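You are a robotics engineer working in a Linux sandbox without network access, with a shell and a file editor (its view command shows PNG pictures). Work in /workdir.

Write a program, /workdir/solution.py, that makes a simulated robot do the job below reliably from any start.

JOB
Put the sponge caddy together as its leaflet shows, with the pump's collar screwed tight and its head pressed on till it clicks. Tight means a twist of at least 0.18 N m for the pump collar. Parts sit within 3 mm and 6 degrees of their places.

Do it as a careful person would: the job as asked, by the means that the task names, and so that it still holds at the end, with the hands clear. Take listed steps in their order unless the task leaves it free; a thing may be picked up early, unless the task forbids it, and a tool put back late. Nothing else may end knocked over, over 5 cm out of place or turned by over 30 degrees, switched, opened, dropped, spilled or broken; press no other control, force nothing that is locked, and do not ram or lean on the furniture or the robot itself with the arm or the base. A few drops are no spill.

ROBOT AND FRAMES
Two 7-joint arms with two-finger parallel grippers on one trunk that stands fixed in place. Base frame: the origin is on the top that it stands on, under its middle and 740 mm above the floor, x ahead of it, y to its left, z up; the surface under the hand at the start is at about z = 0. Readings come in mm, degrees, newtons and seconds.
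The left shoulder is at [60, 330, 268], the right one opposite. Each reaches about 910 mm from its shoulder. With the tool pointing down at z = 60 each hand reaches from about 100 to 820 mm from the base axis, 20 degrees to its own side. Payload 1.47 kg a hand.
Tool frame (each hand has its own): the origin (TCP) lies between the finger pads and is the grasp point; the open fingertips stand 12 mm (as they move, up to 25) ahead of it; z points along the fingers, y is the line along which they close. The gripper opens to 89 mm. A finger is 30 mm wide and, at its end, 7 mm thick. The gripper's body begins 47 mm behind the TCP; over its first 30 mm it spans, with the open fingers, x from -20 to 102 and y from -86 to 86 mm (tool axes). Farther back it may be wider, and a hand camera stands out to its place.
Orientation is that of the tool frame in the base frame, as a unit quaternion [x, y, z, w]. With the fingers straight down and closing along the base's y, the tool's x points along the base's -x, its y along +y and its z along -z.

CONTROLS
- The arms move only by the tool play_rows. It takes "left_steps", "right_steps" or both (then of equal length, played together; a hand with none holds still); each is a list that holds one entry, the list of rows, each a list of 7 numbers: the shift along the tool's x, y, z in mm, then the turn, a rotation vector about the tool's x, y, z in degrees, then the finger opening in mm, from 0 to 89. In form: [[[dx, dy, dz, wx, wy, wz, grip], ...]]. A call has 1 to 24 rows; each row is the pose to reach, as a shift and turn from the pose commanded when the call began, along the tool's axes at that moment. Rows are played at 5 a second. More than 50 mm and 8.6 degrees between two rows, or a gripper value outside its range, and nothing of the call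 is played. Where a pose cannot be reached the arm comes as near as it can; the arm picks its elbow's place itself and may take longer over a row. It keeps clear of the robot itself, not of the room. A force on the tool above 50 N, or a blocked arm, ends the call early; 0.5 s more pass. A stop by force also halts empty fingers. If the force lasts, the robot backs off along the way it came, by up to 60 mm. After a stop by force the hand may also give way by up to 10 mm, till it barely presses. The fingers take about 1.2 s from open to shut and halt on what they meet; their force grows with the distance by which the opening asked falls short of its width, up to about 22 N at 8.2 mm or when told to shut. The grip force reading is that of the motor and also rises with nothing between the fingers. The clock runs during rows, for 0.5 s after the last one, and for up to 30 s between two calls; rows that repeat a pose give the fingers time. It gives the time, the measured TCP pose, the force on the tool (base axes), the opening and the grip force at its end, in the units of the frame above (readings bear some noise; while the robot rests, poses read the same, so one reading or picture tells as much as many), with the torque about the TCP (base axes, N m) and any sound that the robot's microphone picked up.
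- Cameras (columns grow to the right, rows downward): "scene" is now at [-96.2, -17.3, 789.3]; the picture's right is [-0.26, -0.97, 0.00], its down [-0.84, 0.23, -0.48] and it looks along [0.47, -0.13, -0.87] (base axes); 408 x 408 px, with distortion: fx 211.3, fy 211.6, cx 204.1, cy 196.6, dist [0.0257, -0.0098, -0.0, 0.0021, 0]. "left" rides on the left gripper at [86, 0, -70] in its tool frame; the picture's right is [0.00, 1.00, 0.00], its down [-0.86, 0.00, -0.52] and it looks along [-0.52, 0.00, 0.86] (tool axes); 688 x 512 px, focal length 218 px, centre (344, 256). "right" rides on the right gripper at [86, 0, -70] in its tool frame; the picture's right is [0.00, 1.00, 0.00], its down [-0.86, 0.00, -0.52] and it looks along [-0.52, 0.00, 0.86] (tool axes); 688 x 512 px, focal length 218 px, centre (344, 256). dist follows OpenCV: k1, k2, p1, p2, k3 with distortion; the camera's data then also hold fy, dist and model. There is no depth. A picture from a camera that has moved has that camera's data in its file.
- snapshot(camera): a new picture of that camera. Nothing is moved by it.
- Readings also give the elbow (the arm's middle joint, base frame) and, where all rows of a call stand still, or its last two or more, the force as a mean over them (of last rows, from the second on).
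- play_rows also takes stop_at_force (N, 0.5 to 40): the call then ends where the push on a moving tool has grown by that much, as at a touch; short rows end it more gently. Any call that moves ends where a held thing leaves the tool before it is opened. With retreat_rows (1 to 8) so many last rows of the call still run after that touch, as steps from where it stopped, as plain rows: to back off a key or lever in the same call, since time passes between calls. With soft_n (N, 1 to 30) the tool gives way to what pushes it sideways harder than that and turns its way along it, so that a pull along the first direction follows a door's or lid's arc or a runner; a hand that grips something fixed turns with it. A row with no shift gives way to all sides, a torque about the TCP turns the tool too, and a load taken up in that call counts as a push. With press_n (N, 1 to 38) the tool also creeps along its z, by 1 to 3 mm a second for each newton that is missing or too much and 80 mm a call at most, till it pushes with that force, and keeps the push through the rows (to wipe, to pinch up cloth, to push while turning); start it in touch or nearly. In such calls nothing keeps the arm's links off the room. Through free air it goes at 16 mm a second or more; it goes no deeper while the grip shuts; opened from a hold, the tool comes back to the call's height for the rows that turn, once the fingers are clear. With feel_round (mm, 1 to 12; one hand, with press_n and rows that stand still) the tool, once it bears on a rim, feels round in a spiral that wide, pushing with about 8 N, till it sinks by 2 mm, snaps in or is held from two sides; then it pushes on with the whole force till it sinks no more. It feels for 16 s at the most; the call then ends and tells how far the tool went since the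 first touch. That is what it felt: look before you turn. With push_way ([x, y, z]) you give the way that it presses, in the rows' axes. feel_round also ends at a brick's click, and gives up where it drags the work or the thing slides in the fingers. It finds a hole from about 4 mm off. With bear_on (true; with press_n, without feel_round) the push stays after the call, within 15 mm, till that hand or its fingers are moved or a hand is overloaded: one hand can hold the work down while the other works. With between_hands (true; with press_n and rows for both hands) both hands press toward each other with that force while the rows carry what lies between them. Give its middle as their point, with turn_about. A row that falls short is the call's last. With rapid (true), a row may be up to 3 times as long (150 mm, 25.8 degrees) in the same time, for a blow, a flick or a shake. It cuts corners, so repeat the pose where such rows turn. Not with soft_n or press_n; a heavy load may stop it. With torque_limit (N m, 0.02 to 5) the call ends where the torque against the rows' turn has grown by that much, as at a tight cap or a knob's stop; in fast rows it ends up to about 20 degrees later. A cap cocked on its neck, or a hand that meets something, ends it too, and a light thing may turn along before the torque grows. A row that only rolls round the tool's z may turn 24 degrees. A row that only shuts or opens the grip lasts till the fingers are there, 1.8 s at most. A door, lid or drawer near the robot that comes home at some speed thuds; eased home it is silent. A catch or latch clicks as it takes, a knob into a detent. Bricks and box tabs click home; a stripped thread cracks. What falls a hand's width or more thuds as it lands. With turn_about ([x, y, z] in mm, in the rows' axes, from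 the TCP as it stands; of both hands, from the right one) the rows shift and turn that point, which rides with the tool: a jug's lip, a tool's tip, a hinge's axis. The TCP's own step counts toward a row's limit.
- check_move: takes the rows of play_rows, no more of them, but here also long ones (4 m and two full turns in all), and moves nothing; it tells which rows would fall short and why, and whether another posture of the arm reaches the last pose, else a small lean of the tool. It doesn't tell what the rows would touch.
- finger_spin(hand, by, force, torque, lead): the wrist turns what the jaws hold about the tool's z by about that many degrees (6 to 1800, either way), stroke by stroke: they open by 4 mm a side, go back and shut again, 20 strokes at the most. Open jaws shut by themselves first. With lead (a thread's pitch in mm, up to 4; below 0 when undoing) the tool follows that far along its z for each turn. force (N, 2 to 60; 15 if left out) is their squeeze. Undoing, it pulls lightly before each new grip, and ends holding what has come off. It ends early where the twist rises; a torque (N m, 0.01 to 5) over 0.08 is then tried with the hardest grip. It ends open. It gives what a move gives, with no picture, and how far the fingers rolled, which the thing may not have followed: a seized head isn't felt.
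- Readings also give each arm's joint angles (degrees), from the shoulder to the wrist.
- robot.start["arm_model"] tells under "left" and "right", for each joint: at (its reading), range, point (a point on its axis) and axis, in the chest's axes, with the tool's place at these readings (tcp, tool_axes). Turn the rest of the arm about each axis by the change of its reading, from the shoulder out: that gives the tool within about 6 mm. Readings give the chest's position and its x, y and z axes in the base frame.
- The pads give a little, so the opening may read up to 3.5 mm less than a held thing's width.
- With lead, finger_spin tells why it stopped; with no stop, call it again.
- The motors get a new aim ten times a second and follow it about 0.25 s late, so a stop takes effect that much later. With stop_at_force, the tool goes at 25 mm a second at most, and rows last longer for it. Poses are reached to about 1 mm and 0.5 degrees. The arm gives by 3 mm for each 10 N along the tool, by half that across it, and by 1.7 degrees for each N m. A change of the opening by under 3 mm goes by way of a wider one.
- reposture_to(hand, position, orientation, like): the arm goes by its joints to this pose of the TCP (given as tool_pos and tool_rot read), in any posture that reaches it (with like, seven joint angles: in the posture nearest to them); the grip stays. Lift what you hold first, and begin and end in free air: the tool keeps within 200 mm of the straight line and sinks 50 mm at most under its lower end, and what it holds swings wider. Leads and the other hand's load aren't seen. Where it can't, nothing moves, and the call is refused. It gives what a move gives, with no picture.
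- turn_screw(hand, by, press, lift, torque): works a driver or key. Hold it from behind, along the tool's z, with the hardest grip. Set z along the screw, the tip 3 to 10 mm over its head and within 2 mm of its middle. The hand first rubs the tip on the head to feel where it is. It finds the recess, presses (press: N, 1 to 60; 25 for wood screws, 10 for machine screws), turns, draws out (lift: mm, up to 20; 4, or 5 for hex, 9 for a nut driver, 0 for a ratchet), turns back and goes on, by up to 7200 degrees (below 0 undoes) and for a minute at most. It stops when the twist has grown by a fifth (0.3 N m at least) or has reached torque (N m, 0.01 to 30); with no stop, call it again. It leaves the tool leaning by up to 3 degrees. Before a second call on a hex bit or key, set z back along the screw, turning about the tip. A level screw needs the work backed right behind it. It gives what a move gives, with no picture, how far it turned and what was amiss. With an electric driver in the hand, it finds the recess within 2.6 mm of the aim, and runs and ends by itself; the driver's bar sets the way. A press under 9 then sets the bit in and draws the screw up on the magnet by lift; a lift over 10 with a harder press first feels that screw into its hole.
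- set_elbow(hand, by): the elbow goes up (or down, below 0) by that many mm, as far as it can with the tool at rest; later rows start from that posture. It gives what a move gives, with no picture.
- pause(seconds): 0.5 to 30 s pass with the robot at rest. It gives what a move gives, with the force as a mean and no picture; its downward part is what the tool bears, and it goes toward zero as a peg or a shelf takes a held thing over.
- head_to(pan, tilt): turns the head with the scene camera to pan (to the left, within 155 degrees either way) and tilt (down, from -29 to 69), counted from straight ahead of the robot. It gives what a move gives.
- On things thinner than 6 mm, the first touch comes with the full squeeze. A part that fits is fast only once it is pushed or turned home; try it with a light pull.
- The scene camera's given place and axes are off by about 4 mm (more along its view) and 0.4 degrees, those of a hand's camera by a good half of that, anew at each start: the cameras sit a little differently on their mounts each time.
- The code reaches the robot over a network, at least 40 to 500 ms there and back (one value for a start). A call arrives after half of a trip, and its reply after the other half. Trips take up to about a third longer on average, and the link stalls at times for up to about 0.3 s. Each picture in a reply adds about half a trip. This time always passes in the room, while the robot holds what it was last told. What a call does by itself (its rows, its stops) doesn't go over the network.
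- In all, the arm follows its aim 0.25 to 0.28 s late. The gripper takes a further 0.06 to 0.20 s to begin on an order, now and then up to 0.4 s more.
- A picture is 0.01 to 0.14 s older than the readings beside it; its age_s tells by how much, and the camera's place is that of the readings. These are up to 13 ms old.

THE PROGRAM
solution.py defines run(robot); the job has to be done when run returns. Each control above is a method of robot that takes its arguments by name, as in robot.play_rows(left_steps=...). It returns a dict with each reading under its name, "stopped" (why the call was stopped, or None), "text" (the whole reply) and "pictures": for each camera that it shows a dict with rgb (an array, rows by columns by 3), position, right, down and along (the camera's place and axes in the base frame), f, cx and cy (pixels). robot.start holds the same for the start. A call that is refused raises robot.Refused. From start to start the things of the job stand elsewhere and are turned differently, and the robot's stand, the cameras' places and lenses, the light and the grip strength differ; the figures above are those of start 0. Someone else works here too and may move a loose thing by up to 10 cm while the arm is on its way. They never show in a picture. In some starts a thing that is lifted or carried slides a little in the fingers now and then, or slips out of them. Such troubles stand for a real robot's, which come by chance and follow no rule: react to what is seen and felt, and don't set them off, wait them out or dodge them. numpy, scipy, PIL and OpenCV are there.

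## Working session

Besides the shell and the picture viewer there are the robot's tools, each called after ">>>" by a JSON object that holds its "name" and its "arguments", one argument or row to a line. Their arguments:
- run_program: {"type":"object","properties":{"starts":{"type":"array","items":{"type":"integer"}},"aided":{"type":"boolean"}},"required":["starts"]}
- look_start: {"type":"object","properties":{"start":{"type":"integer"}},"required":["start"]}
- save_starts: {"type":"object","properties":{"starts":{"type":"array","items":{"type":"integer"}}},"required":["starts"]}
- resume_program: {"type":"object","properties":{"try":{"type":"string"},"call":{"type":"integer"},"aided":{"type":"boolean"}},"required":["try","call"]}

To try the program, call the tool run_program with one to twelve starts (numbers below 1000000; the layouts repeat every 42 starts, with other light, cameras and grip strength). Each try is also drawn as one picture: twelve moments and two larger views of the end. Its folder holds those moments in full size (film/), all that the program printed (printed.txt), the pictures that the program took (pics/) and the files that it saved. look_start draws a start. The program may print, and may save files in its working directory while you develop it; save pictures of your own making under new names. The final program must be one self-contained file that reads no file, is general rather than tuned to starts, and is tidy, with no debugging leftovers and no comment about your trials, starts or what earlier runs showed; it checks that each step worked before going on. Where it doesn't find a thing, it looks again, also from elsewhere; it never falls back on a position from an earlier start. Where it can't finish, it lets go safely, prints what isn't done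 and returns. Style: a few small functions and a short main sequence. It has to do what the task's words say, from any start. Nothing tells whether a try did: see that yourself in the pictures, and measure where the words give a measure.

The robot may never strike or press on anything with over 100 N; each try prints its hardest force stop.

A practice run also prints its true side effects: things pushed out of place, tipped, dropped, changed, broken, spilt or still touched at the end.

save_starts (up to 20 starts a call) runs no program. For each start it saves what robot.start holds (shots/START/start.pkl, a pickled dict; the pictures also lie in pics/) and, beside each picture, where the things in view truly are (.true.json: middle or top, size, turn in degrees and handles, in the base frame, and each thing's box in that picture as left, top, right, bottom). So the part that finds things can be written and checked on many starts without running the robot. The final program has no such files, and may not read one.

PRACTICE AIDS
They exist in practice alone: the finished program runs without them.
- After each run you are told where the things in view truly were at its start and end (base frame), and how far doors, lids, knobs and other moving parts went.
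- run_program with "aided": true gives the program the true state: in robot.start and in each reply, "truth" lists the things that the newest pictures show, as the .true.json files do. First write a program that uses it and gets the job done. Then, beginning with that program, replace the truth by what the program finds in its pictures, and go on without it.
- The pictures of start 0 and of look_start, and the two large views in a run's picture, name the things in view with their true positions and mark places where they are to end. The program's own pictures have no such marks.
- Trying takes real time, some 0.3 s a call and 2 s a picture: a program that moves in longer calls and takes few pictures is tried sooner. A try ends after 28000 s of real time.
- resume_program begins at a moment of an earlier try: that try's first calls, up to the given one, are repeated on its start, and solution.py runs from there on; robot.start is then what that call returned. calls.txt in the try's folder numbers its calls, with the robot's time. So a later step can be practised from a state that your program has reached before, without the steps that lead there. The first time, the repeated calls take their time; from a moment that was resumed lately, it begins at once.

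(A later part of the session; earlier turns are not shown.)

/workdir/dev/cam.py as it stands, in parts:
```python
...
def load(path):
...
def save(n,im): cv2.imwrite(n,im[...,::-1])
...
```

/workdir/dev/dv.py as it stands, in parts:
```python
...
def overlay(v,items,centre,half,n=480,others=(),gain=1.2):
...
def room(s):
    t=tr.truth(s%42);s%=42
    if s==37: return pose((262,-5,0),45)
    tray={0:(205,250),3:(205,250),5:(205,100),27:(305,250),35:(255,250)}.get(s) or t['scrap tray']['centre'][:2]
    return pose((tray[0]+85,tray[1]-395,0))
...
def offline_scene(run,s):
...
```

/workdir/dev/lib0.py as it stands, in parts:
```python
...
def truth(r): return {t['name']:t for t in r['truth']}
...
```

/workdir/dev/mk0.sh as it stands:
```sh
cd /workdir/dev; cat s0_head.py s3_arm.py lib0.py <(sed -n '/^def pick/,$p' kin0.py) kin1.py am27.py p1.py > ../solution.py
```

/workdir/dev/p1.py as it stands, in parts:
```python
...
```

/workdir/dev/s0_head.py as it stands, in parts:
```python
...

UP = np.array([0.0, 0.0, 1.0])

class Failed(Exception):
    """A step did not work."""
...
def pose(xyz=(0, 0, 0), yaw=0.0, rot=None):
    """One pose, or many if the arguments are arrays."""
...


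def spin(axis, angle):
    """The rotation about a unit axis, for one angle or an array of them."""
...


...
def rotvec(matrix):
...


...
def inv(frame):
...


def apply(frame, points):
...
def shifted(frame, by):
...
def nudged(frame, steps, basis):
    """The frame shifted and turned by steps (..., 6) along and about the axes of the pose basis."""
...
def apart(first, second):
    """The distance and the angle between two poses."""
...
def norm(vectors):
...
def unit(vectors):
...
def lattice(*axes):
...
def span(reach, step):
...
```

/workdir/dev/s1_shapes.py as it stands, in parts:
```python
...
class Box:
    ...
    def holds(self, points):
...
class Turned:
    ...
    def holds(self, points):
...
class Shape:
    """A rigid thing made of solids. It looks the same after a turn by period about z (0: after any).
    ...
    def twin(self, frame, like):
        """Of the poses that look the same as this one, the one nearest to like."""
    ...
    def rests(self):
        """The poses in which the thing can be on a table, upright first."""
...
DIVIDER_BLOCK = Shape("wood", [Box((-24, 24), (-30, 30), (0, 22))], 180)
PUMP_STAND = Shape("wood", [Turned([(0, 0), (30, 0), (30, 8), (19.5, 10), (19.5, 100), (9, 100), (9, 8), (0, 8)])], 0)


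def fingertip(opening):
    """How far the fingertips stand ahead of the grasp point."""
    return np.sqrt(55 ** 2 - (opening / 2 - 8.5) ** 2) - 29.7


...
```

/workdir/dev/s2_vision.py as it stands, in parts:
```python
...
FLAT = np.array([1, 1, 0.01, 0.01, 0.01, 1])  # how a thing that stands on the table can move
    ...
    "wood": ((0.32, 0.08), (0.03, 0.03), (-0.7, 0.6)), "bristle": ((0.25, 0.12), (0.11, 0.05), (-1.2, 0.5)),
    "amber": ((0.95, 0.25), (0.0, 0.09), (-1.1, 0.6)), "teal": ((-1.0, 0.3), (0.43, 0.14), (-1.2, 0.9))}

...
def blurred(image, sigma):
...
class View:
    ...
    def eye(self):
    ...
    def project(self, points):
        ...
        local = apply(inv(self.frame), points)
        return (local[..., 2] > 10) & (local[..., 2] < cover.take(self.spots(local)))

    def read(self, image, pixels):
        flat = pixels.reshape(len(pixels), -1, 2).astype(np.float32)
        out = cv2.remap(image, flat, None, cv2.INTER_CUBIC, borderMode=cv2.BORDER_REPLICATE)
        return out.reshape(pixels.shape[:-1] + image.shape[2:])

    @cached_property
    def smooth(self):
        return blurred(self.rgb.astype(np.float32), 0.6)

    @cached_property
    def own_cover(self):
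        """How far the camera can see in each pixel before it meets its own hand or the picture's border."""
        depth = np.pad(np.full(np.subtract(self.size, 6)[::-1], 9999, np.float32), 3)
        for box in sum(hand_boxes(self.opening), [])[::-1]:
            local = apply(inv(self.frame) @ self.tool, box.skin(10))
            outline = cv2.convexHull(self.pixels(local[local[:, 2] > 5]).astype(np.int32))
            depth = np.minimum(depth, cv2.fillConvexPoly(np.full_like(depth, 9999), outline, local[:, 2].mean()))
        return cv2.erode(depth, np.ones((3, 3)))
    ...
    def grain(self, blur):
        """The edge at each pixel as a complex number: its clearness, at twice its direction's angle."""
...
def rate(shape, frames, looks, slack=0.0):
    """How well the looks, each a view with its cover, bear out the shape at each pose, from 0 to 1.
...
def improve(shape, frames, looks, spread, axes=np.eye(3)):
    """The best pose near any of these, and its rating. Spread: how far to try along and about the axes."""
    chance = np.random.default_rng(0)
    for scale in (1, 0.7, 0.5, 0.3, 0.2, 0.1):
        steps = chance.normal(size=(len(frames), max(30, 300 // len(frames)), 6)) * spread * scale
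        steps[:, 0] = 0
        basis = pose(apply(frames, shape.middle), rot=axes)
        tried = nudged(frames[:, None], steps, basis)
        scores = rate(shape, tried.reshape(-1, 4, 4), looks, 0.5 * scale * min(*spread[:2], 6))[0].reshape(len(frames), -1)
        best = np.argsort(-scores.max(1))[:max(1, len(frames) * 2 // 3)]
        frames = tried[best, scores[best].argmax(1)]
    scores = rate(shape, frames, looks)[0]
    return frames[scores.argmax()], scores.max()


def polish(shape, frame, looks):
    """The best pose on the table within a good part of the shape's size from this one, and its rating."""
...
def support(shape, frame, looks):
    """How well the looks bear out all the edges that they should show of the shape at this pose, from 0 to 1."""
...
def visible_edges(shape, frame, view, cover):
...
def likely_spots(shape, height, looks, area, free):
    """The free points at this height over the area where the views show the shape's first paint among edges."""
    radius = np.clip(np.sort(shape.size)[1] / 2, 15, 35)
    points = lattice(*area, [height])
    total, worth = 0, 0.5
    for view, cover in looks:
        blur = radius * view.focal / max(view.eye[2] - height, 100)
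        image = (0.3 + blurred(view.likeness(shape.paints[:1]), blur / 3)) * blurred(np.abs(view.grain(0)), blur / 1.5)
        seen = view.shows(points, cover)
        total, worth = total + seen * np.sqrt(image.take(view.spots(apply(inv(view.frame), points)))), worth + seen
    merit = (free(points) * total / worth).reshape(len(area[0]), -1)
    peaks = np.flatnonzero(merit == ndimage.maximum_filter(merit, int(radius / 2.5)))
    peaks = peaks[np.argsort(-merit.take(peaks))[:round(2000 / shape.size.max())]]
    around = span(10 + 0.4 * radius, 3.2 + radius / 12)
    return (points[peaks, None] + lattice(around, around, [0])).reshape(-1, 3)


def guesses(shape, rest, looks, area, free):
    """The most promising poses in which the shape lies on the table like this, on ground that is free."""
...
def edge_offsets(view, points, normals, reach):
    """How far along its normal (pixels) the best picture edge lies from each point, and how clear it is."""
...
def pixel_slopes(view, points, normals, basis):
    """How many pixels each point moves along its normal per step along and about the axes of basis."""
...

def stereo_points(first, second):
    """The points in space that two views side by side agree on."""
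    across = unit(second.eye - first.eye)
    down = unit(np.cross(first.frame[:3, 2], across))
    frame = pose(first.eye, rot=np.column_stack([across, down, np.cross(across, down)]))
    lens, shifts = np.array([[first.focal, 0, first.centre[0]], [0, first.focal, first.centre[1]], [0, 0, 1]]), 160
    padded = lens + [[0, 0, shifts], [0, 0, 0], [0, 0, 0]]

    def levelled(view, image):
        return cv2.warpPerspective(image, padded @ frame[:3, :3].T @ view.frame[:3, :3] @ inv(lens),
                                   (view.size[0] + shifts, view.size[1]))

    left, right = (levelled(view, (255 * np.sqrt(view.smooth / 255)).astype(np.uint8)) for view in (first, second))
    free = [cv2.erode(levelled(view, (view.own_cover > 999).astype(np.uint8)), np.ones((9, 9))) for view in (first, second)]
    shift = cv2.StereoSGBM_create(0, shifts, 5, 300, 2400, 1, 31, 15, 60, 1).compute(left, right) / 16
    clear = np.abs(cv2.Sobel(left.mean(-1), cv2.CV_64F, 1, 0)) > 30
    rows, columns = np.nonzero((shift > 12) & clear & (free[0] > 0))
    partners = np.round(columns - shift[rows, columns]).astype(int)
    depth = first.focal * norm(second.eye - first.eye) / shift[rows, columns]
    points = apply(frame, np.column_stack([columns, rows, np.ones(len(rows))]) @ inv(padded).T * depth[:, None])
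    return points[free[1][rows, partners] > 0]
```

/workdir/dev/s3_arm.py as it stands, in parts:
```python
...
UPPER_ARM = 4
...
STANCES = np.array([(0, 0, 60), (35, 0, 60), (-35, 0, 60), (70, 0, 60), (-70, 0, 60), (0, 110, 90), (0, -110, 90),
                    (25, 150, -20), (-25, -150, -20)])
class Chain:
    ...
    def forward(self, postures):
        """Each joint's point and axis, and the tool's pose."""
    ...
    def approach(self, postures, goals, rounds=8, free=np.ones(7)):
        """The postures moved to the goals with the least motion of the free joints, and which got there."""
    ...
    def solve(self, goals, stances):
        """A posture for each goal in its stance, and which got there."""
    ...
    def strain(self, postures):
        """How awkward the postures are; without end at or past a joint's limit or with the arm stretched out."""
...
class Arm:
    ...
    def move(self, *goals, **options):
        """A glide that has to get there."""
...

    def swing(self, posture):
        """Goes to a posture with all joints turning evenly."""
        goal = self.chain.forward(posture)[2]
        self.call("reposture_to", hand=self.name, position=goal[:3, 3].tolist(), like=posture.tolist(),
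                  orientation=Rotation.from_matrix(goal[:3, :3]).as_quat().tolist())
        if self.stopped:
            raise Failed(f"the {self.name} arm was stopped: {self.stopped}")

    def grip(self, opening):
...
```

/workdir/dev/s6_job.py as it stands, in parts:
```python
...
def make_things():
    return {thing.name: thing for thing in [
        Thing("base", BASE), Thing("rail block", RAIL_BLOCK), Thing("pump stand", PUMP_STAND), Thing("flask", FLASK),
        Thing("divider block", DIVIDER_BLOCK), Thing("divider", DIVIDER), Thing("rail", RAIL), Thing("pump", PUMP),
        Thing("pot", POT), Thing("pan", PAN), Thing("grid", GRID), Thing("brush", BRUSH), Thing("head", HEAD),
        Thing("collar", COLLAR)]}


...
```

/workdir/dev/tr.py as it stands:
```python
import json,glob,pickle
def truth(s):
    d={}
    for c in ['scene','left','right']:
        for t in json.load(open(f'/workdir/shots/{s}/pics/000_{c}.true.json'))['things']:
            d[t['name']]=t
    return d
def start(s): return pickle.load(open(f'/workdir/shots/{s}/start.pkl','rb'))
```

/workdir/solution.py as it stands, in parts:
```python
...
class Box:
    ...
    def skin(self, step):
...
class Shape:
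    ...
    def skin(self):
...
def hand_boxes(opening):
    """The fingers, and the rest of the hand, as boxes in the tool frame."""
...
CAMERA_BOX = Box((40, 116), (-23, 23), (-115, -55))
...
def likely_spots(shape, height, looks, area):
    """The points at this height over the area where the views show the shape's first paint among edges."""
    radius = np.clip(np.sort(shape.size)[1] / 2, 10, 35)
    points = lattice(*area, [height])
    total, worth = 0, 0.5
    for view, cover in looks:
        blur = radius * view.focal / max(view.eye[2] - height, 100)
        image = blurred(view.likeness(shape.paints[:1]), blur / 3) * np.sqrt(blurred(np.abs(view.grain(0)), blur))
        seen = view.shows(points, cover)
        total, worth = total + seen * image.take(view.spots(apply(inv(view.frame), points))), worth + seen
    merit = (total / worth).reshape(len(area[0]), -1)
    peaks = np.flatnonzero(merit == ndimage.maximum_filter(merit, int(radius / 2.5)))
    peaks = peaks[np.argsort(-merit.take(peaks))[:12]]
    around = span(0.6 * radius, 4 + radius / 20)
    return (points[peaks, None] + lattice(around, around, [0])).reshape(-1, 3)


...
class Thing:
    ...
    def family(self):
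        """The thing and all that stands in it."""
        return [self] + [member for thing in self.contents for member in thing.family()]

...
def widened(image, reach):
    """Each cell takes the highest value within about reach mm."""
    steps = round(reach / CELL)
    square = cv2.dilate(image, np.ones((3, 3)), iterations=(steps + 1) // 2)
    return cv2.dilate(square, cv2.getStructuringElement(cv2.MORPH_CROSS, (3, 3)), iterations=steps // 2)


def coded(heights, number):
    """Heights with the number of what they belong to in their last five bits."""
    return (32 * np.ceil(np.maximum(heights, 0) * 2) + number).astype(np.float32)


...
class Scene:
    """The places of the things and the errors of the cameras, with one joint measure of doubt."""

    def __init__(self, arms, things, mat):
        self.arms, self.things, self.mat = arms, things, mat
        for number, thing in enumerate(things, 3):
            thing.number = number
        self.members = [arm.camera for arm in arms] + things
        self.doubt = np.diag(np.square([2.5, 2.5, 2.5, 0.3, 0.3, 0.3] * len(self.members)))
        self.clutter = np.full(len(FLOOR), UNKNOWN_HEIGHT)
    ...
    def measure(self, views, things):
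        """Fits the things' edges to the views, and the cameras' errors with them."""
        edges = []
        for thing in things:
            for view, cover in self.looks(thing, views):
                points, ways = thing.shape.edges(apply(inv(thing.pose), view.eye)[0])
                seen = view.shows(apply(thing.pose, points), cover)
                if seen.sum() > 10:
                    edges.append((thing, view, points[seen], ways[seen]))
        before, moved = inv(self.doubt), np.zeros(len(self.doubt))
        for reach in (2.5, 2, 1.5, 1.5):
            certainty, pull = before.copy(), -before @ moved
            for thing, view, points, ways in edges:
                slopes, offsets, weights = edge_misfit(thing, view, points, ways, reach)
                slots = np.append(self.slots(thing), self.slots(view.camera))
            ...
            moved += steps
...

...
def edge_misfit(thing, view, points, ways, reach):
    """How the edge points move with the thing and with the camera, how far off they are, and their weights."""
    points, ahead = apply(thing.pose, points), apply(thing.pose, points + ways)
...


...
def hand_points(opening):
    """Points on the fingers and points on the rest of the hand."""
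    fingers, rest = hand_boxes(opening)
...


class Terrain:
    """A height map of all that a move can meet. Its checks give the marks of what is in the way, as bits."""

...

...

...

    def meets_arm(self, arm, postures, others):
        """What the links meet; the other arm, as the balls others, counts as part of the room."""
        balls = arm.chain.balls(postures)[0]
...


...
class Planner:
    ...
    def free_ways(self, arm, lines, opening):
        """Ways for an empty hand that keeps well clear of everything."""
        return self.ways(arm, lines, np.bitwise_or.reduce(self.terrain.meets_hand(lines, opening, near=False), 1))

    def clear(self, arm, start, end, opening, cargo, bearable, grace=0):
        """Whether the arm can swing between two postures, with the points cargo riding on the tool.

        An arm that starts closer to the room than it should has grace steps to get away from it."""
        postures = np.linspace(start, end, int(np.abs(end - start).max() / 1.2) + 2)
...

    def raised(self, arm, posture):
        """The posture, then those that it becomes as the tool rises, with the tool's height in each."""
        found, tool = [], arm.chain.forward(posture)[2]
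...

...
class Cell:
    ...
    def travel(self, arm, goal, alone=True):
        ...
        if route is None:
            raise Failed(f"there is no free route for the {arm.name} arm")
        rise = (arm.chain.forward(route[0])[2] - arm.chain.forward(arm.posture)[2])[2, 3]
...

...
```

View /workdir/dev/a.png

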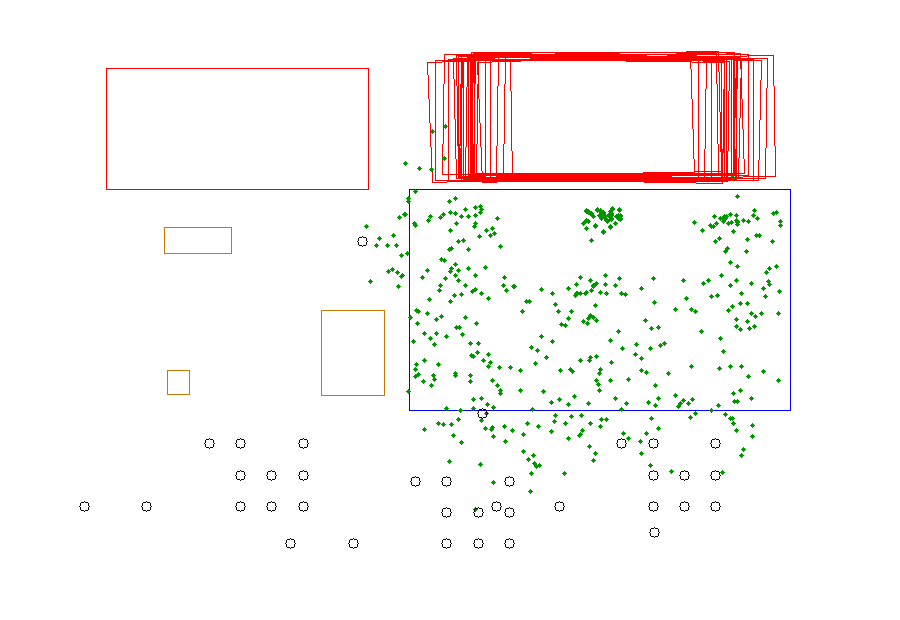

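```bash
cd /workdir/dev; cp s2_vision.py old_s2_stereo.txt; cp s4_scene.py old_s4.txt; python3 - <<'E'
import json
print([t for t in json.load(open('/workdir/shots/13/pics/000_left.true.json'))['things']+json.load(open('/workdir/shots/13/pics/000_scene.true.json'))['things'] if t['name'] in('scrap tray','leaflet')])
s=open('s2_vision.py').read()
s=s[:s.index('\n\ndef stereo_points')]
s=s.replace('''"teal": ((-1.0, 0.3), (0.43, 0.14), (-1.2, 0.9))}''','''"teal": ((-1.0, 0.3), (0.43, 0.14), (-1.2, 0.9)),
    "red": ((0.95, 0.3), (-0.45, 0.2), (-1.1, 0.6))}''')
s=s.replace("blurred(np.abs(view.grain(0)), blur / 1.5)","blurred(np.abs(view.grain(0)), blur)")
s=s.replace("[:round(2000 / shape.size.max())]]","[:round(110 / np.sqrt(shape.size.max()))]]")
s=s.replace("around = span(10 + 0.4 * radius, 3.2 + radius / 12)","around = span(15 + 0.6 * radius, 3.2 + radius / 12)")
open('s2_vision.py','w').write(s)
s=open('s1_shapes.py').read()
s=s.replace('''

def fingertip(''','''LEAFLET = Shape("white", [Box((-210, 210), (-2, 2), (0, 302))], lies=[(0, -0.49, 0.87)])
TRAY = Shape("red", [Box((-68, 68), (-50, 50), (0, 22))], 180)


def fingertip(''').replace("(0, 8)])], 0)\nLEAFLET","(0, 8)])], 0)\nLEAFLET")
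open('s1_shapes.py','w').write(s)
E
cat > s4_scene.py <<'E'


# ---------------------------------------------------------------- what is where

SEEN = 0.38  # the rating from which a thing counts as seen
CELL, CORNER, CELLS = 2.0, np.array([-450.0, -1000.0]), (700, 900)
FLOOR = lattice(*[low + CELL * (np.arange(count) + 0.5) for low, count in zip(CORNER, CELLS)], [0])
ROOM, COLUMNS = 1, {"left": 2, "right": 4}  # the marks of what is not a thing
# What to keep out of, measured from the work mat's middle: two walls and the neighbour's place.
KEEP_OUT = [Box((402, 9e3), (-9e3, 9e3), (-1, 2000)), Box((-9e3, 9e3), (-9e3, -350), (-1, 2000)),
            Box((-220, 9e3), (500, 9e3), (-1, 200)), Box((170, 9e3), (360, 9e3), (-1, 275))]
WORK_AREA = Box((-400, 330), (-340, 480), (-1, 300))


@dataclass(eq=False)
class Thing:
    name: str
    shape: Shape
    grips: list = ()
    pose: np.ndarray = None
    fitted: bool = False
    number: int = 0
    contents: tuple = ()

    @property
    def bit(self):
        return 1 << self.number

    @property
    def middle(self):
        return apply(self.pose, self.shape.middle)[0]

    @property
    def upright(self):
        return self.pose[2, 2] > 0.99

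    def family(self):
        """The thing and all that stands in it."""
        return [self] + [member for thing in self.contents for member in thing.family()]

    def carry(self, move):
        for member in self.family():
            member.pose = move @ member.pose

    def place(self, frame):
        self.carry(self.shape.twin(frame, self.pose) @ inv(self.pose))


def bits(things):
    return sum({thing.bit for thing in things})


def cells_of(points):
    index = ((points[..., :2] - CORNER) / CELL).astype(np.int32)
    return index[..., 0].clip(0, CELLS[0] - 1) * CELLS[1] + index[..., 1].clip(0, CELLS[1] - 1)


def widened(image, reach):
    """Each cell takes the highest value within about reach mm."""
    steps = round(reach / CELL)
    square = cv2.dilate(image, np.ones((3, 3)), iterations=(steps + 1) // 2)
    return cv2.dilate(square, cv2.getStructuringElement(cv2.MORPH_CROSS, (3, 3)), iterations=steps // 2)


def coded(heights, number):
    """Heights with the number of what they belong to in their last five bits."""
    return (32 * np.ceil(np.maximum(heights, 0) * 2) + number).astype(np.float32)


class Scene:
    """The places of the things and the errors of the cameras, with one joint measure of doubt."""

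    def __init__(self, arms, things, mat):
        self.arms, self.things, self.mat = arms, things, mat
        for number, thing in enumerate(things, 3):
            thing.number = number
        self.members = [arm.camera for arm in arms] + things
        self.forget()
        self.on_mat = apply(inv(mat), FLOOR)
        self.room = coded(np.max([box.z[1] * box.holds(self.on_mat) for box in KEEP_OUT], 0), 0)
        self.room[norm(FLOOR) < 48] = coded(2000, 0)  # the head's mast
        for number, arm in enumerate(arms, 1):
            self.room[norm((FLOOR - arm.chain.shoulder)[:, :2]) < 62] = coded(320, number)

    def forget(self):
        """Doubts the cameras and the places as much as at first."""
        self.doubt = np.diag(np.square([2.5, 2.5, 2.5, 0.3, 0.3, 0.3] * len(self.arms) + [*4 * FLAT] * len(self.things)))

    def known(self, but=()):
        return [thing for thing in self.things if thing.pose is not None and thing not in but]

    def heights(self, things):
        """The coded heights of the room with these things in it."""
        tops = self.room.copy()
        for thing in things:
            points = apply(thing.pose, thing.shape.skin)
            np.maximum.at(tops, cells_of(points), coded(points[:, 2] + 0.5, thing.number))
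        return tops.reshape(CELLS)

    def slots(self, member):
        return 6 * self.members.index(member) + np.arange(6)

    def loosen(self, thing, spread, axes=np.eye(3)):
        """Takes the thing's place as uncertain by spread, along and about the axes."""
        slots, turn = self.slots(thing), np.kron(np.eye(2), axes)
        self.doubt[slots], self.doubt[:, slots] = 0, 0
        self.doubt[np.ix_(slots, slots)] = turn @ np.diag(np.square(spread)) @ turn.T

    def looks(self, thing, views):
        return [(view, view.cover(self.known([thing]))) for view in views]

    def search(self, thing, views, rests):
        """Looks all over the table for the thing, lying in one of these ways; tells whether it was found."""
        looks, points = self.looks(thing, views), FLOOR[WORK_AREA.holds(self.on_mat)]
        area = [np.arange(low, high, 5) for low, high in zip(points.min(0)[:2], points.max(0)[:2])]
        taken = cv2.erode(widened(self.heights(self.known([thing])), 10), np.ones((7, 7))).ravel() > 0
        free = ~taken & WORK_AREA.holds(self.on_mat)
        starts = [guesses(thing.shape, rest, looks, area, lambda spots: free[cells_of(spots)]) for rest in rests]
        found = [polish(thing.shape, improve(thing.shape, frames, looks, 3 * FLAT)[0], looks)
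                 for frames in starts if len(frames)]
        frame, score = max(found, key=lambda entry: entry[1], default=(None, 0))
        print("search", thing.name, round(score, 2), frame is None or frame[:3, 2:].T.round(1).tolist())  # dbg
        if score < SEEN:
            return False
        thing.pose = max(frame, frame @ pose(yaw=180), key=lambda option: support(thing.shape, option, looks))
        self.loosen(thing, 4 * FLAT)
        self.measure(views, [thing])
        return True

    def track(self, thing, views, spread, axes=np.eye(3)):
        """Measures the thing where it is, give or take spread; tells whether it was seen there."""
        looks = self.looks(thing, views)
        frame, score = improve(thing.shape, thing.pose[None], looks, spread, axes)
        unmoved = rate(thing.shape, thing.pose[None], looks)[0][0]
        print("  track", thing.name, round(unmoved, 2), round(score, 2), end=" ")  # dbg
        if score < SEEN:
            print()  # dbg
            return False
        before = thing.pose  # dbg
        if score > unmoved + 0.05:
            thing.place(frame)
        self.loosen(thing, spread / 2, axes)
        self.measure(views, [thing])
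        print(((thing.middle - apply(before, thing.shape.middle)[0]) @ axes).round(1), (rotvec(thing.pose[:3, :3] @ before[:3, :3].T) @ axes).round(1))  # dbg
        return True

    def measure(self, views, things):
        """Fits the things' edges to the views, and the cameras' errors with them."""
        edges = [(thing, view, *visible_edges(thing.shape, thing.pose, view, cover))
                 for thing in things for view, cover in self.looks(thing, views)]
        before, moved = inv(self.doubt), np.zeros(len(self.doubt))
        for reach in (3, 2.5, 2, 1.5, 1.5):
            certainty, pull = before.copy(), -before @ moved
            for thing, view, points, ways in (entry for entry in edges if len(entry[2]) > 10):
                slopes, offsets, weights = edge_misfit(thing, view, points, ways, reach)
                slots = np.append(self.slots(thing), self.slots(view.camera))
                certainty[np.ix_(slots, slots)] += slopes.T @ (slopes * weights[:, None])
                pull[slots] += slopes.T @ (weights * offsets)
            steps = np.linalg.solve(certainty, pull)
            moved += steps
            for arm in self.arms:
                arm.camera.error += steps[self.slots(arm.camera)]
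            for thing, frame in [(thing, nudged(thing.pose, steps[self.slots(thing)], pose(thing.middle)))
                                 for thing in self.known() if thing in things or not thing.fitted]:
                thing.place(frame)
        self.doubt = inv(certainty)


def edge_misfit(thing, view, points, ways, reach):
    """How the edge points move with the thing and with the camera, how far off they are, and their weights."""
    points, ahead = apply(thing.pose, points), apply(thing.pose, points + ways)
    normals = unit((view.project(ahead) - view.project(points))[:, ::-1] * (1, -1))
    offsets, clearness = edge_offsets(view, points, normals, reach)
    weights = np.square(clearness / (1 + np.square(offsets / (0.3 * reach))))
    slopes = np.hstack([pixel_slopes(view, points, normals, pose(thing.middle)),
                        -pixel_slopes(view, points, normals, view.frame)])
    return slopes, offsets, 8 * weights / np.sqrt(1 + weights.sum() / 10)
E
sed -i 's/Thing("collar", COLLAR)\]}/Thing("collar", COLLAR), Thing("leaflet", LEAFLET), Thing("tray", TRAY)]}/' s6_job.py
cat > t10.py <<'E'
from dv import *
ims=[]
for s in (0,2,5,13,27,37):
    sc,things,views=offline_scene(18,s);t=time.time()
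    sc.search(things['leaflet'],views,LEAFLET.rests[1:]);sc.search(things['tray'],views,TRAY.rests[:1])
    L=tr.truth(s).get('leaflet');print(L and (L['centre'],L['yaw']),time.time()-t)
    it=[(t.shape,t.pose) for t in sc.known()]
    for k,sh in ((4,0),(0,1))[:1 if s in(2,5,27) else 2]:
        ims.append(overlay(views[k],it,apply(it[min(sh,len(it)-1)][1],it[min(sh,len(it)-1)][0].middle)[0],(300,100)[sh],330))
save('a.png',mosaic(ims,5))
E
python3 t10.py
```

```text
[{'name': 'leaflet', 'centre': [678.0, -230.0, 133.0], 'size': [420.0, 193.0, 265.0], 'yaw': -90.0, 'tilt': 0, 'foot_top_z': [0.0, 265.0], 'box': [0, 263, 355, 511]}, {'name': 'scrap tray', 'centre': [305.0, 200.0, 11.0], 'size': [135.0, 100.0, 22.0], 'yaw': 0.0, 'tilt': 0, 'foot_top_z': [0.0, 22.0], 'box': [493, 0, 642, 124]}, {'name': 'leaflet', 'centre': [678.0, -230.0, 133.0], 'size': [420.0, 193.0, 265.0], 'yaw': -90.0, 'tilt': 0, 'foot_top_z': [0.0, 265.0], 'box': [153, 97, 229, 172]}, {'name': 'scrap tray', 'centre': [305.0, 200.0, 11.0], 'size': [135.0, 100.0, 22.0], 'yaw': 0.0, 'tilt': 0, 'foot_top_z': [0.0, 22.0], 'box': [112, 213, 140, 246]}]
search leaflet 0.41 [[0.5, -0.0, 0.9], [483.4, -133.5, 1.0]]
search tray 0.62 [[0.0, 0.0, 1.0], [205.8, 251.5, 0.0]]
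([577.0, -133.0, 133.0], -91.0) 6.919379949569702
search leaflet 0.49 [[0.5, -0.0, 0.9], [594.6, -389.5, 1.3]]
search tray 0.67 [[0.0, 0.0, 1.0], [303.3, -0.3, 0.0]]
None 7.822598457336426
search leaflet 0.49 [[0.5, -0.0, 0.9], [484.0, -261.8, 1.0]]
search tray 0.61 [[0.0, -0.0, 1.0], [205.1, 86.1, 0.0]]
([564.0, 285.0, 133.0], -90.0) 6.5663909912109375
search leaflet 0.41 [[0.5, 0.0, 0.9], [584.4, -230.1, 0.9]]
search tray 0.53 [[0.0, 0.0, 1.0], [306.4, 198.3, -0.1]]
([678.0, -230.0, 133.0], -90.0) 6.618723154067993
search leaflet 0.46 [[0.5, -0.0, 0.9], [593.0, -153.7, 0.9]]
search tray 0.59 [[0.0, -0.0, 1.0], [307.5, 237.8, -0.1]]
([683.0, -154.0, 133.0], -91.0) 5.619899272918701
search leaflet 0.47 [[0.3, 0.3, 0.9], [411.3, 132.3, -0.0]]
search tray 0.56 [[-0.0, -0.0, 1.0], [-56.6, 208.0, -0.0]]
([476.0, 201.0, 133.0], -45.0) 6.080267906188965
```

View /workdir/dev/a.png

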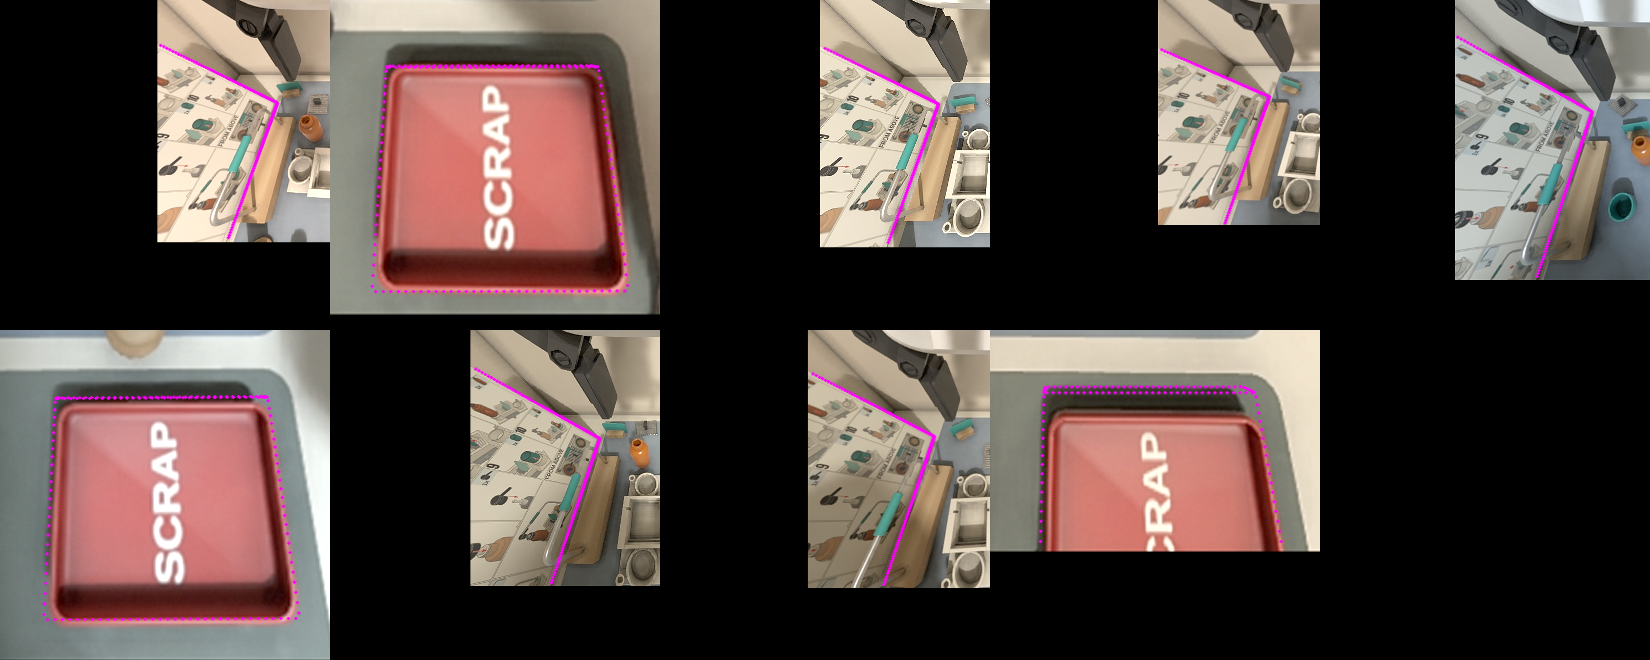

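```bash
cd /workdir/dev; python3 - <<'E'
s=open('s4_scene.py').read()
s=s.replace('''    def search(self, thing, views, rests):''','''    def search(self, thing, views, rests, least=SEEN):''')
s=s.replace('''        if score < SEEN:
            return False
        thing.pose = max(frame, frame @ pose(yaw=180), key=lambda option: support(thing.shape, option, looks))
        self.loosen(thing, 4 * FLAT)
        self.measure(views, [thing])
        return True
''','''        if score < least:
            return False
        thing.pose = max(frame, frame @ pose(yaw=180), key=lambda option: support(thing.shape, option, looks))
        self.loosen(thing, 4 * FLAT)
        return True
''')
s=s.replace('''    name: str
    shape: Shape
    grips: list = ()
''','''    name: str
    shape: Shape
    pinches: list = ()
''')
s=s.replace('''    def family(self):''','''    @cached_property
    def grips(self):
        return sorted((grip for pinch in self.pinches for grip in pinch.grips(self.shape)), key=lambda grip: grip.cost)

    def family(self):''')
open('s4_scene.py','w').write(s)
s=open('s3_arm.py').read()
s=s.replace('''    def swing(self, posture):''','''    def settle(self, goal):
        """Corrects what a move has left, to a fraction of a millimetre."""
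        for _ in range(4):
            distance, angle = apart(self.tool, goal)
            print(f"    settle {distance:.2f} {angle:.2f}", end="")  # dbg
            if distance < 0.25 and angle < 0.15:
                break
            self.move(goal, hold=3)
        print()  # dbg

    def swing(self, posture):''')
open('s3_arm.py','w').write(s)
E
cat > s5_plan.py <<'E'


# ---------------------------------------------------------------- planning

BACK_OFF = 70  # how far the open hand stands back from a grip to look at it
PLAY = 12  # how much wider than a thing the fingers open


@dataclass
class Grip:
    tool: np.ndarray  # in the thing's frame
    width: float
    cost: float
    firm: bool  # whether the thing can be fitted with it, or only set down

    @property
    def opening(self):
        return min(self.width + PLAY, 89)


@dataclass
class Pinch:
    """A place where a shape can be gripped, with the fingertips going past its centre by one of the bites."""
    centre: tuple
    closing: tuple
    width: float
    bites: tuple
    cost: float = 0
    firm: bool = True
    about: tuple = None  # the axis to tilt the hand about, if not the closing line
    lean: float = 0  # the best tilt

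    def grips(self, shape):
        for tilt, rank, sense in lattice(span(165, 15), range(len(self.bites)), (1,) if shape.period < 360 else (1, -1)):
            turn = spin(self.about or self.closing, tilt)
            across, ahead = sense * turn @ self.closing, turn @ -UP
            place = self.centre - ahead * (fingertip(self.width) - self.bites[int(rank)])
            tool = pose(place, rot=np.column_stack([np.cross(across, ahead), across, ahead]))
            points = apply(inv(tool @ pose([(0, 0, -back) for back in (0, 20, 40)])), shape.hull)
            if not any(box.holds(points).any() for box in sum(hand_boxes(self.width + 1.5), [CAMERA_BOX])):
                yield Grip(tool, self.width, self.cost + abs(abs(tilt) - self.lean) / 30 + 0.6 * rank, self.firm)


@cache
def hand_points(opening):
    """Points on the fingers and points on the rest of the hand."""
    fingers, rest = hand_boxes(opening)
    return np.vstack([box.skin(5) for box in fingers]), np.vstack([box.skin(18) for box in rest + [CAMERA_BOX]])


def merged(marks):
    return np.bitwise_or.reduce(marks, -1)


class Terrain:
    """A height map of all that a move can meet. Its checks give the marks of what is in the way, as bits."""

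    def __init__(self, scene, without=()):
        held = [member for arm in scene.arms if arm.load for member in arm.load.family()]
        tops = scene.heights(scene.known(held + list(without)))
        self.maps = {margin: widened(tops, margin).astype(np.int32) for margin in (2, 10, 56)}

    def meets(self, points, margin, below):
        tops = self.maps[margin].take(cells_of(points))
        return merged((points[..., 2] - below < tops // 32 / 2) << tops % 32)

    def meets_hand(self, tools, opening, near=True):
        fingers, rest = hand_points(round(opening))
        close = self.meets(apply(tools, fingers), *((2, 0.4) if near else (10, 8)))
        return close | self.meets(apply(tools, rest), 10, 3 if near else 5)

    def meets_arm(self, arm, postures, others):
        """What the links meet; the other arm, as the balls others, counts as part of the room."""
        balls = arm.chain.balls(postures)[0]
        gaps = norm(balls[..., None, :] - others).min((-1, -2))
        return (self.meets(balls[..., :UPPER_ARM, :], 56, 52) & ~COLUMNS[arm.name]
                | self.meets(balls[..., UPPER_ARM:, :], 56, 52) | ROOM * (gaps < 110))


@dataclass
class Way:
    """How one arm gets to a row of tool poses: it works at the first and arrives at the last."""
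    arm: Arm
    tools: np.ndarray
    postures: np.ndarray
    cost: float
    blockers: int
    choice: int


def cheapest(options):
    return min(options, key=lambda option: option.cost, default=None)


class Planner:
    """Finds postures and routes for the table as it is now; idle tells each arm where the other one will be.

    Things with the marks movable may be in the way, at a cost. The more restless, the more it leaves to chance."""

    def __init__(self, terrain, idle, movable=0, restless=0.0):
        self.terrain, self.idle, self.movable, self.restless = terrain, idle, movable, restless

    def ways(self, arm, lines, blockers):
        """The ways along those lines of tool poses that have one, best first."""
        wrists = norm(lines[:, 0, :3, 3] - 250 * lines[:, 0, :3, 2] - arm.chain.shoulder)
        choices = np.flatnonzero((blockers & ~self.movable == 0) & (wrists < 730))
        found = []
        for stances in (STANCES[:1], STANCES[1:]):
            if len(choices) and min([way.cost for way in found], default=9) > 1:
                found += self.solved(arm, lines, np.repeat(choices, len(stances)), np.tile(stances, (len(choices), 1)),
                                     blockers)
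        return sorted(found, key=lambda way: way.cost)

    def solved(self, arm, lines, choices, stances, blockers):
        first, there = arm.chain.solve(lines[choices, 0], stances)
        sound = there & np.isfinite(arm.chain.strain(first))
        choices, count = choices[sound], lines.shape[1]
        if not sound.any():
            return []
        postures, there = arm.chain.approach(np.repeat(first[sound], count, 0), lines[choices].reshape(-1, 4, 4))
        postures = postures.reshape(-1, count, 7)
        costs = np.where(there.reshape(-1, count), arm.chain.strain(postures), np.inf).max(1)
        costs += CHANCE.exponential(self.restless, len(costs))
        met = merged(self.terrain.meets_arm(arm, postures, self.idle[arm])) | blockers[choices]
        return [Way(arm, lines[choice], row, cost + 3 * int(marks).bit_count(), int(marks), choice)
                for choice, row, cost, marks in zip(choices, postures, costs, met)
                if cost < np.inf and not marks & ~self.movable]

    def free_ways(self, arm, lines, opening):
        """Ways for an empty hand that keeps well clear of everything."""
        return self.ways(arm, lines, merged(self.terrain.meets_hand(lines, opening, near=False)))

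    def grip_way(self, arm, grip, frames, shifts, blockers=0):
        """The best way to be at a thing with this grip, the thing at one of the frames or shifted from there."""
        tools = frames @ grip.tool
        upper = (tools[:, 2, 2] < 0.1) & (tools[:, 2, 3] > 15)
        tools, blockers = tools[upper, None], np.broadcast_to(blockers, len(frames))[upper]
        if not upper.any():
            return None
        backs = tools @ pose([(0, 0, -BACK_OFF / 2), (0, 0, -BACK_OFF)])
        lines = np.concatenate([tools, backs, shifted(tools, shifts)], 1)
        return cheapest(self.ways(arm, lines, merged(self.terrain.meets_hand(lines, grip.opening)) | blockers))

    def clear(self, arm, start, end, cargo, grace=0):
        """Whether the arm can swing between two postures, with the points cargo riding on the tool.

        An arm that starts closer to the room than it should has grace steps to get away from it."""
        postures = np.linspace(start, end, int(np.abs(end - start).max() / 1.2) + 2)
        tools = arm.chain.forward(postures)[2]
        met = self.terrain.meets_arm(arm, postures, self.idle[arm]) | self.terrain.meets_hand(tools, arm.width, near=False)
        if len(cargo):
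            met |= self.terrain.meets(apply(tools, cargo), 10, 10)
        met[:grace] &= ~(met[0] & ROOM)
        return not met.any()

    def raised(self, arm, posture):
        """The posture, then those that it becomes as the tool rises, with the tool's height in each."""
        found, tool = [], arm.chain.forward(posture)[2]
        for rise in np.arange(0, max(460 - tool[2, 3], 1), 15):
            (posture,), (there,) = arm.chain.approach(posture[None], shifted(tool, rise * UP)[None], 3)
            if rise and (not there or np.isinf(arm.chain.strain(posture))
                         or self.terrain.meets_arm(arm, posture, self.idle[arm]) & ROOM):
                break
            found.append((tool[2, 3] + rise, posture))
        return found

    def route(self, arm, goal, cargo):
        """The postures to swing through, from straight above the arm to straight above the goal, kept low."""
        ups, downs = self.raised(arm, arm.posture), self.raised(arm, goal)
        for height in np.arange(min(ups[0][0], downs[0][0]), 480, 15):
            ends = [next((posture for z, posture in side if z >= height - 7), side[-1][1]) for side in (ups, downs)]
            if self.clear(arm, *ends, cargo):
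                return ends
        for first, last in ((ups[-1][1], downs[-1][1]), (ups[len(ups) // 2][1], downs[len(downs) // 2][1])):
            if self.clear(arm, first, last, cargo, 10):
                return [first, last]
            for swing, lean, bend in lattice((0, -40, 40), (0, -25), (60, 100)):
                via = (first + last) / 2
                via[:6] = via[0] + via[2] - swing, lean, swing, bend, 0, 180 - bend - lean
                if all(self.clear(arm, end, via, cargo, 10) for end in (first, last)):
                    return [first, via, last]
        raise Failed(f"there is no free route for the {arm.name} arm")
E
sed -i 's/^UP = np.array(\[0.0, 0.0, 1.0\])/UP = np.array([0.0, 0.0, 1.0])\nCHANCE = np.random.default_rng(0)/' s0_head.py
sed -i '/    chance = np.random.default_rng(0)/d; s/steps = chance.normal/steps = CHANCE.normal/' s2_vision.py
grep -n "def hold\|holder\|def tighten\|press_n" p1.py lib0.py | head -20; sed -n 1,200p ../runs/014_start27/solution.py | grep -n "def run" ; awk '/^def run/,0' ../runs/014_start27/solution.py | head -60
```

```text
p1.py:11:        L.go(hold=8,press_n=f,soft_n=2,bear_on=True);L.show('p');tt(L,('head','unit'))
def run(robot):
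    L=Arm(robot,'left');Rr=Arm(robot,'right');L.g=0
    c=np.array([399.9,-32.0])
    L.go(g=48,hold=0);L.go(L.p+[0,0,12]);L.sync();roll(L,-230,step=24,hold=2);L.exact(np.r_[c,138.],down(25));L.show('back')
    R=dn(180,-55);P=np.r_[c,76.]-8*R[:,2]
    repo(Rr,P-70*R[:,2]+[0,0,60],R);Rr.go(g=72)
    Rr.go(P-60*R[:,2],step=20);Rr.exact(P-60*R[:,2],R)
    Rr.go(P,step=10,stop_at_force=8);Rr.show('at');Rr.go(g=0,hold=0);Rr.show('hold');tt(Rr);robot.snapshot(camera='scene')
    L.go(g=0,hold=0);L.show('grip');L.call('pause',seconds=0.5);L.show('rest')
    for k in range(16):
        roll(L,4,hold=3);print(k,L.last['left_wrist_torque'],L.last['right_wrist_torque'],L.last['left_contact_force'],end='');tt(L,('flask','collar'))
    dump()
```

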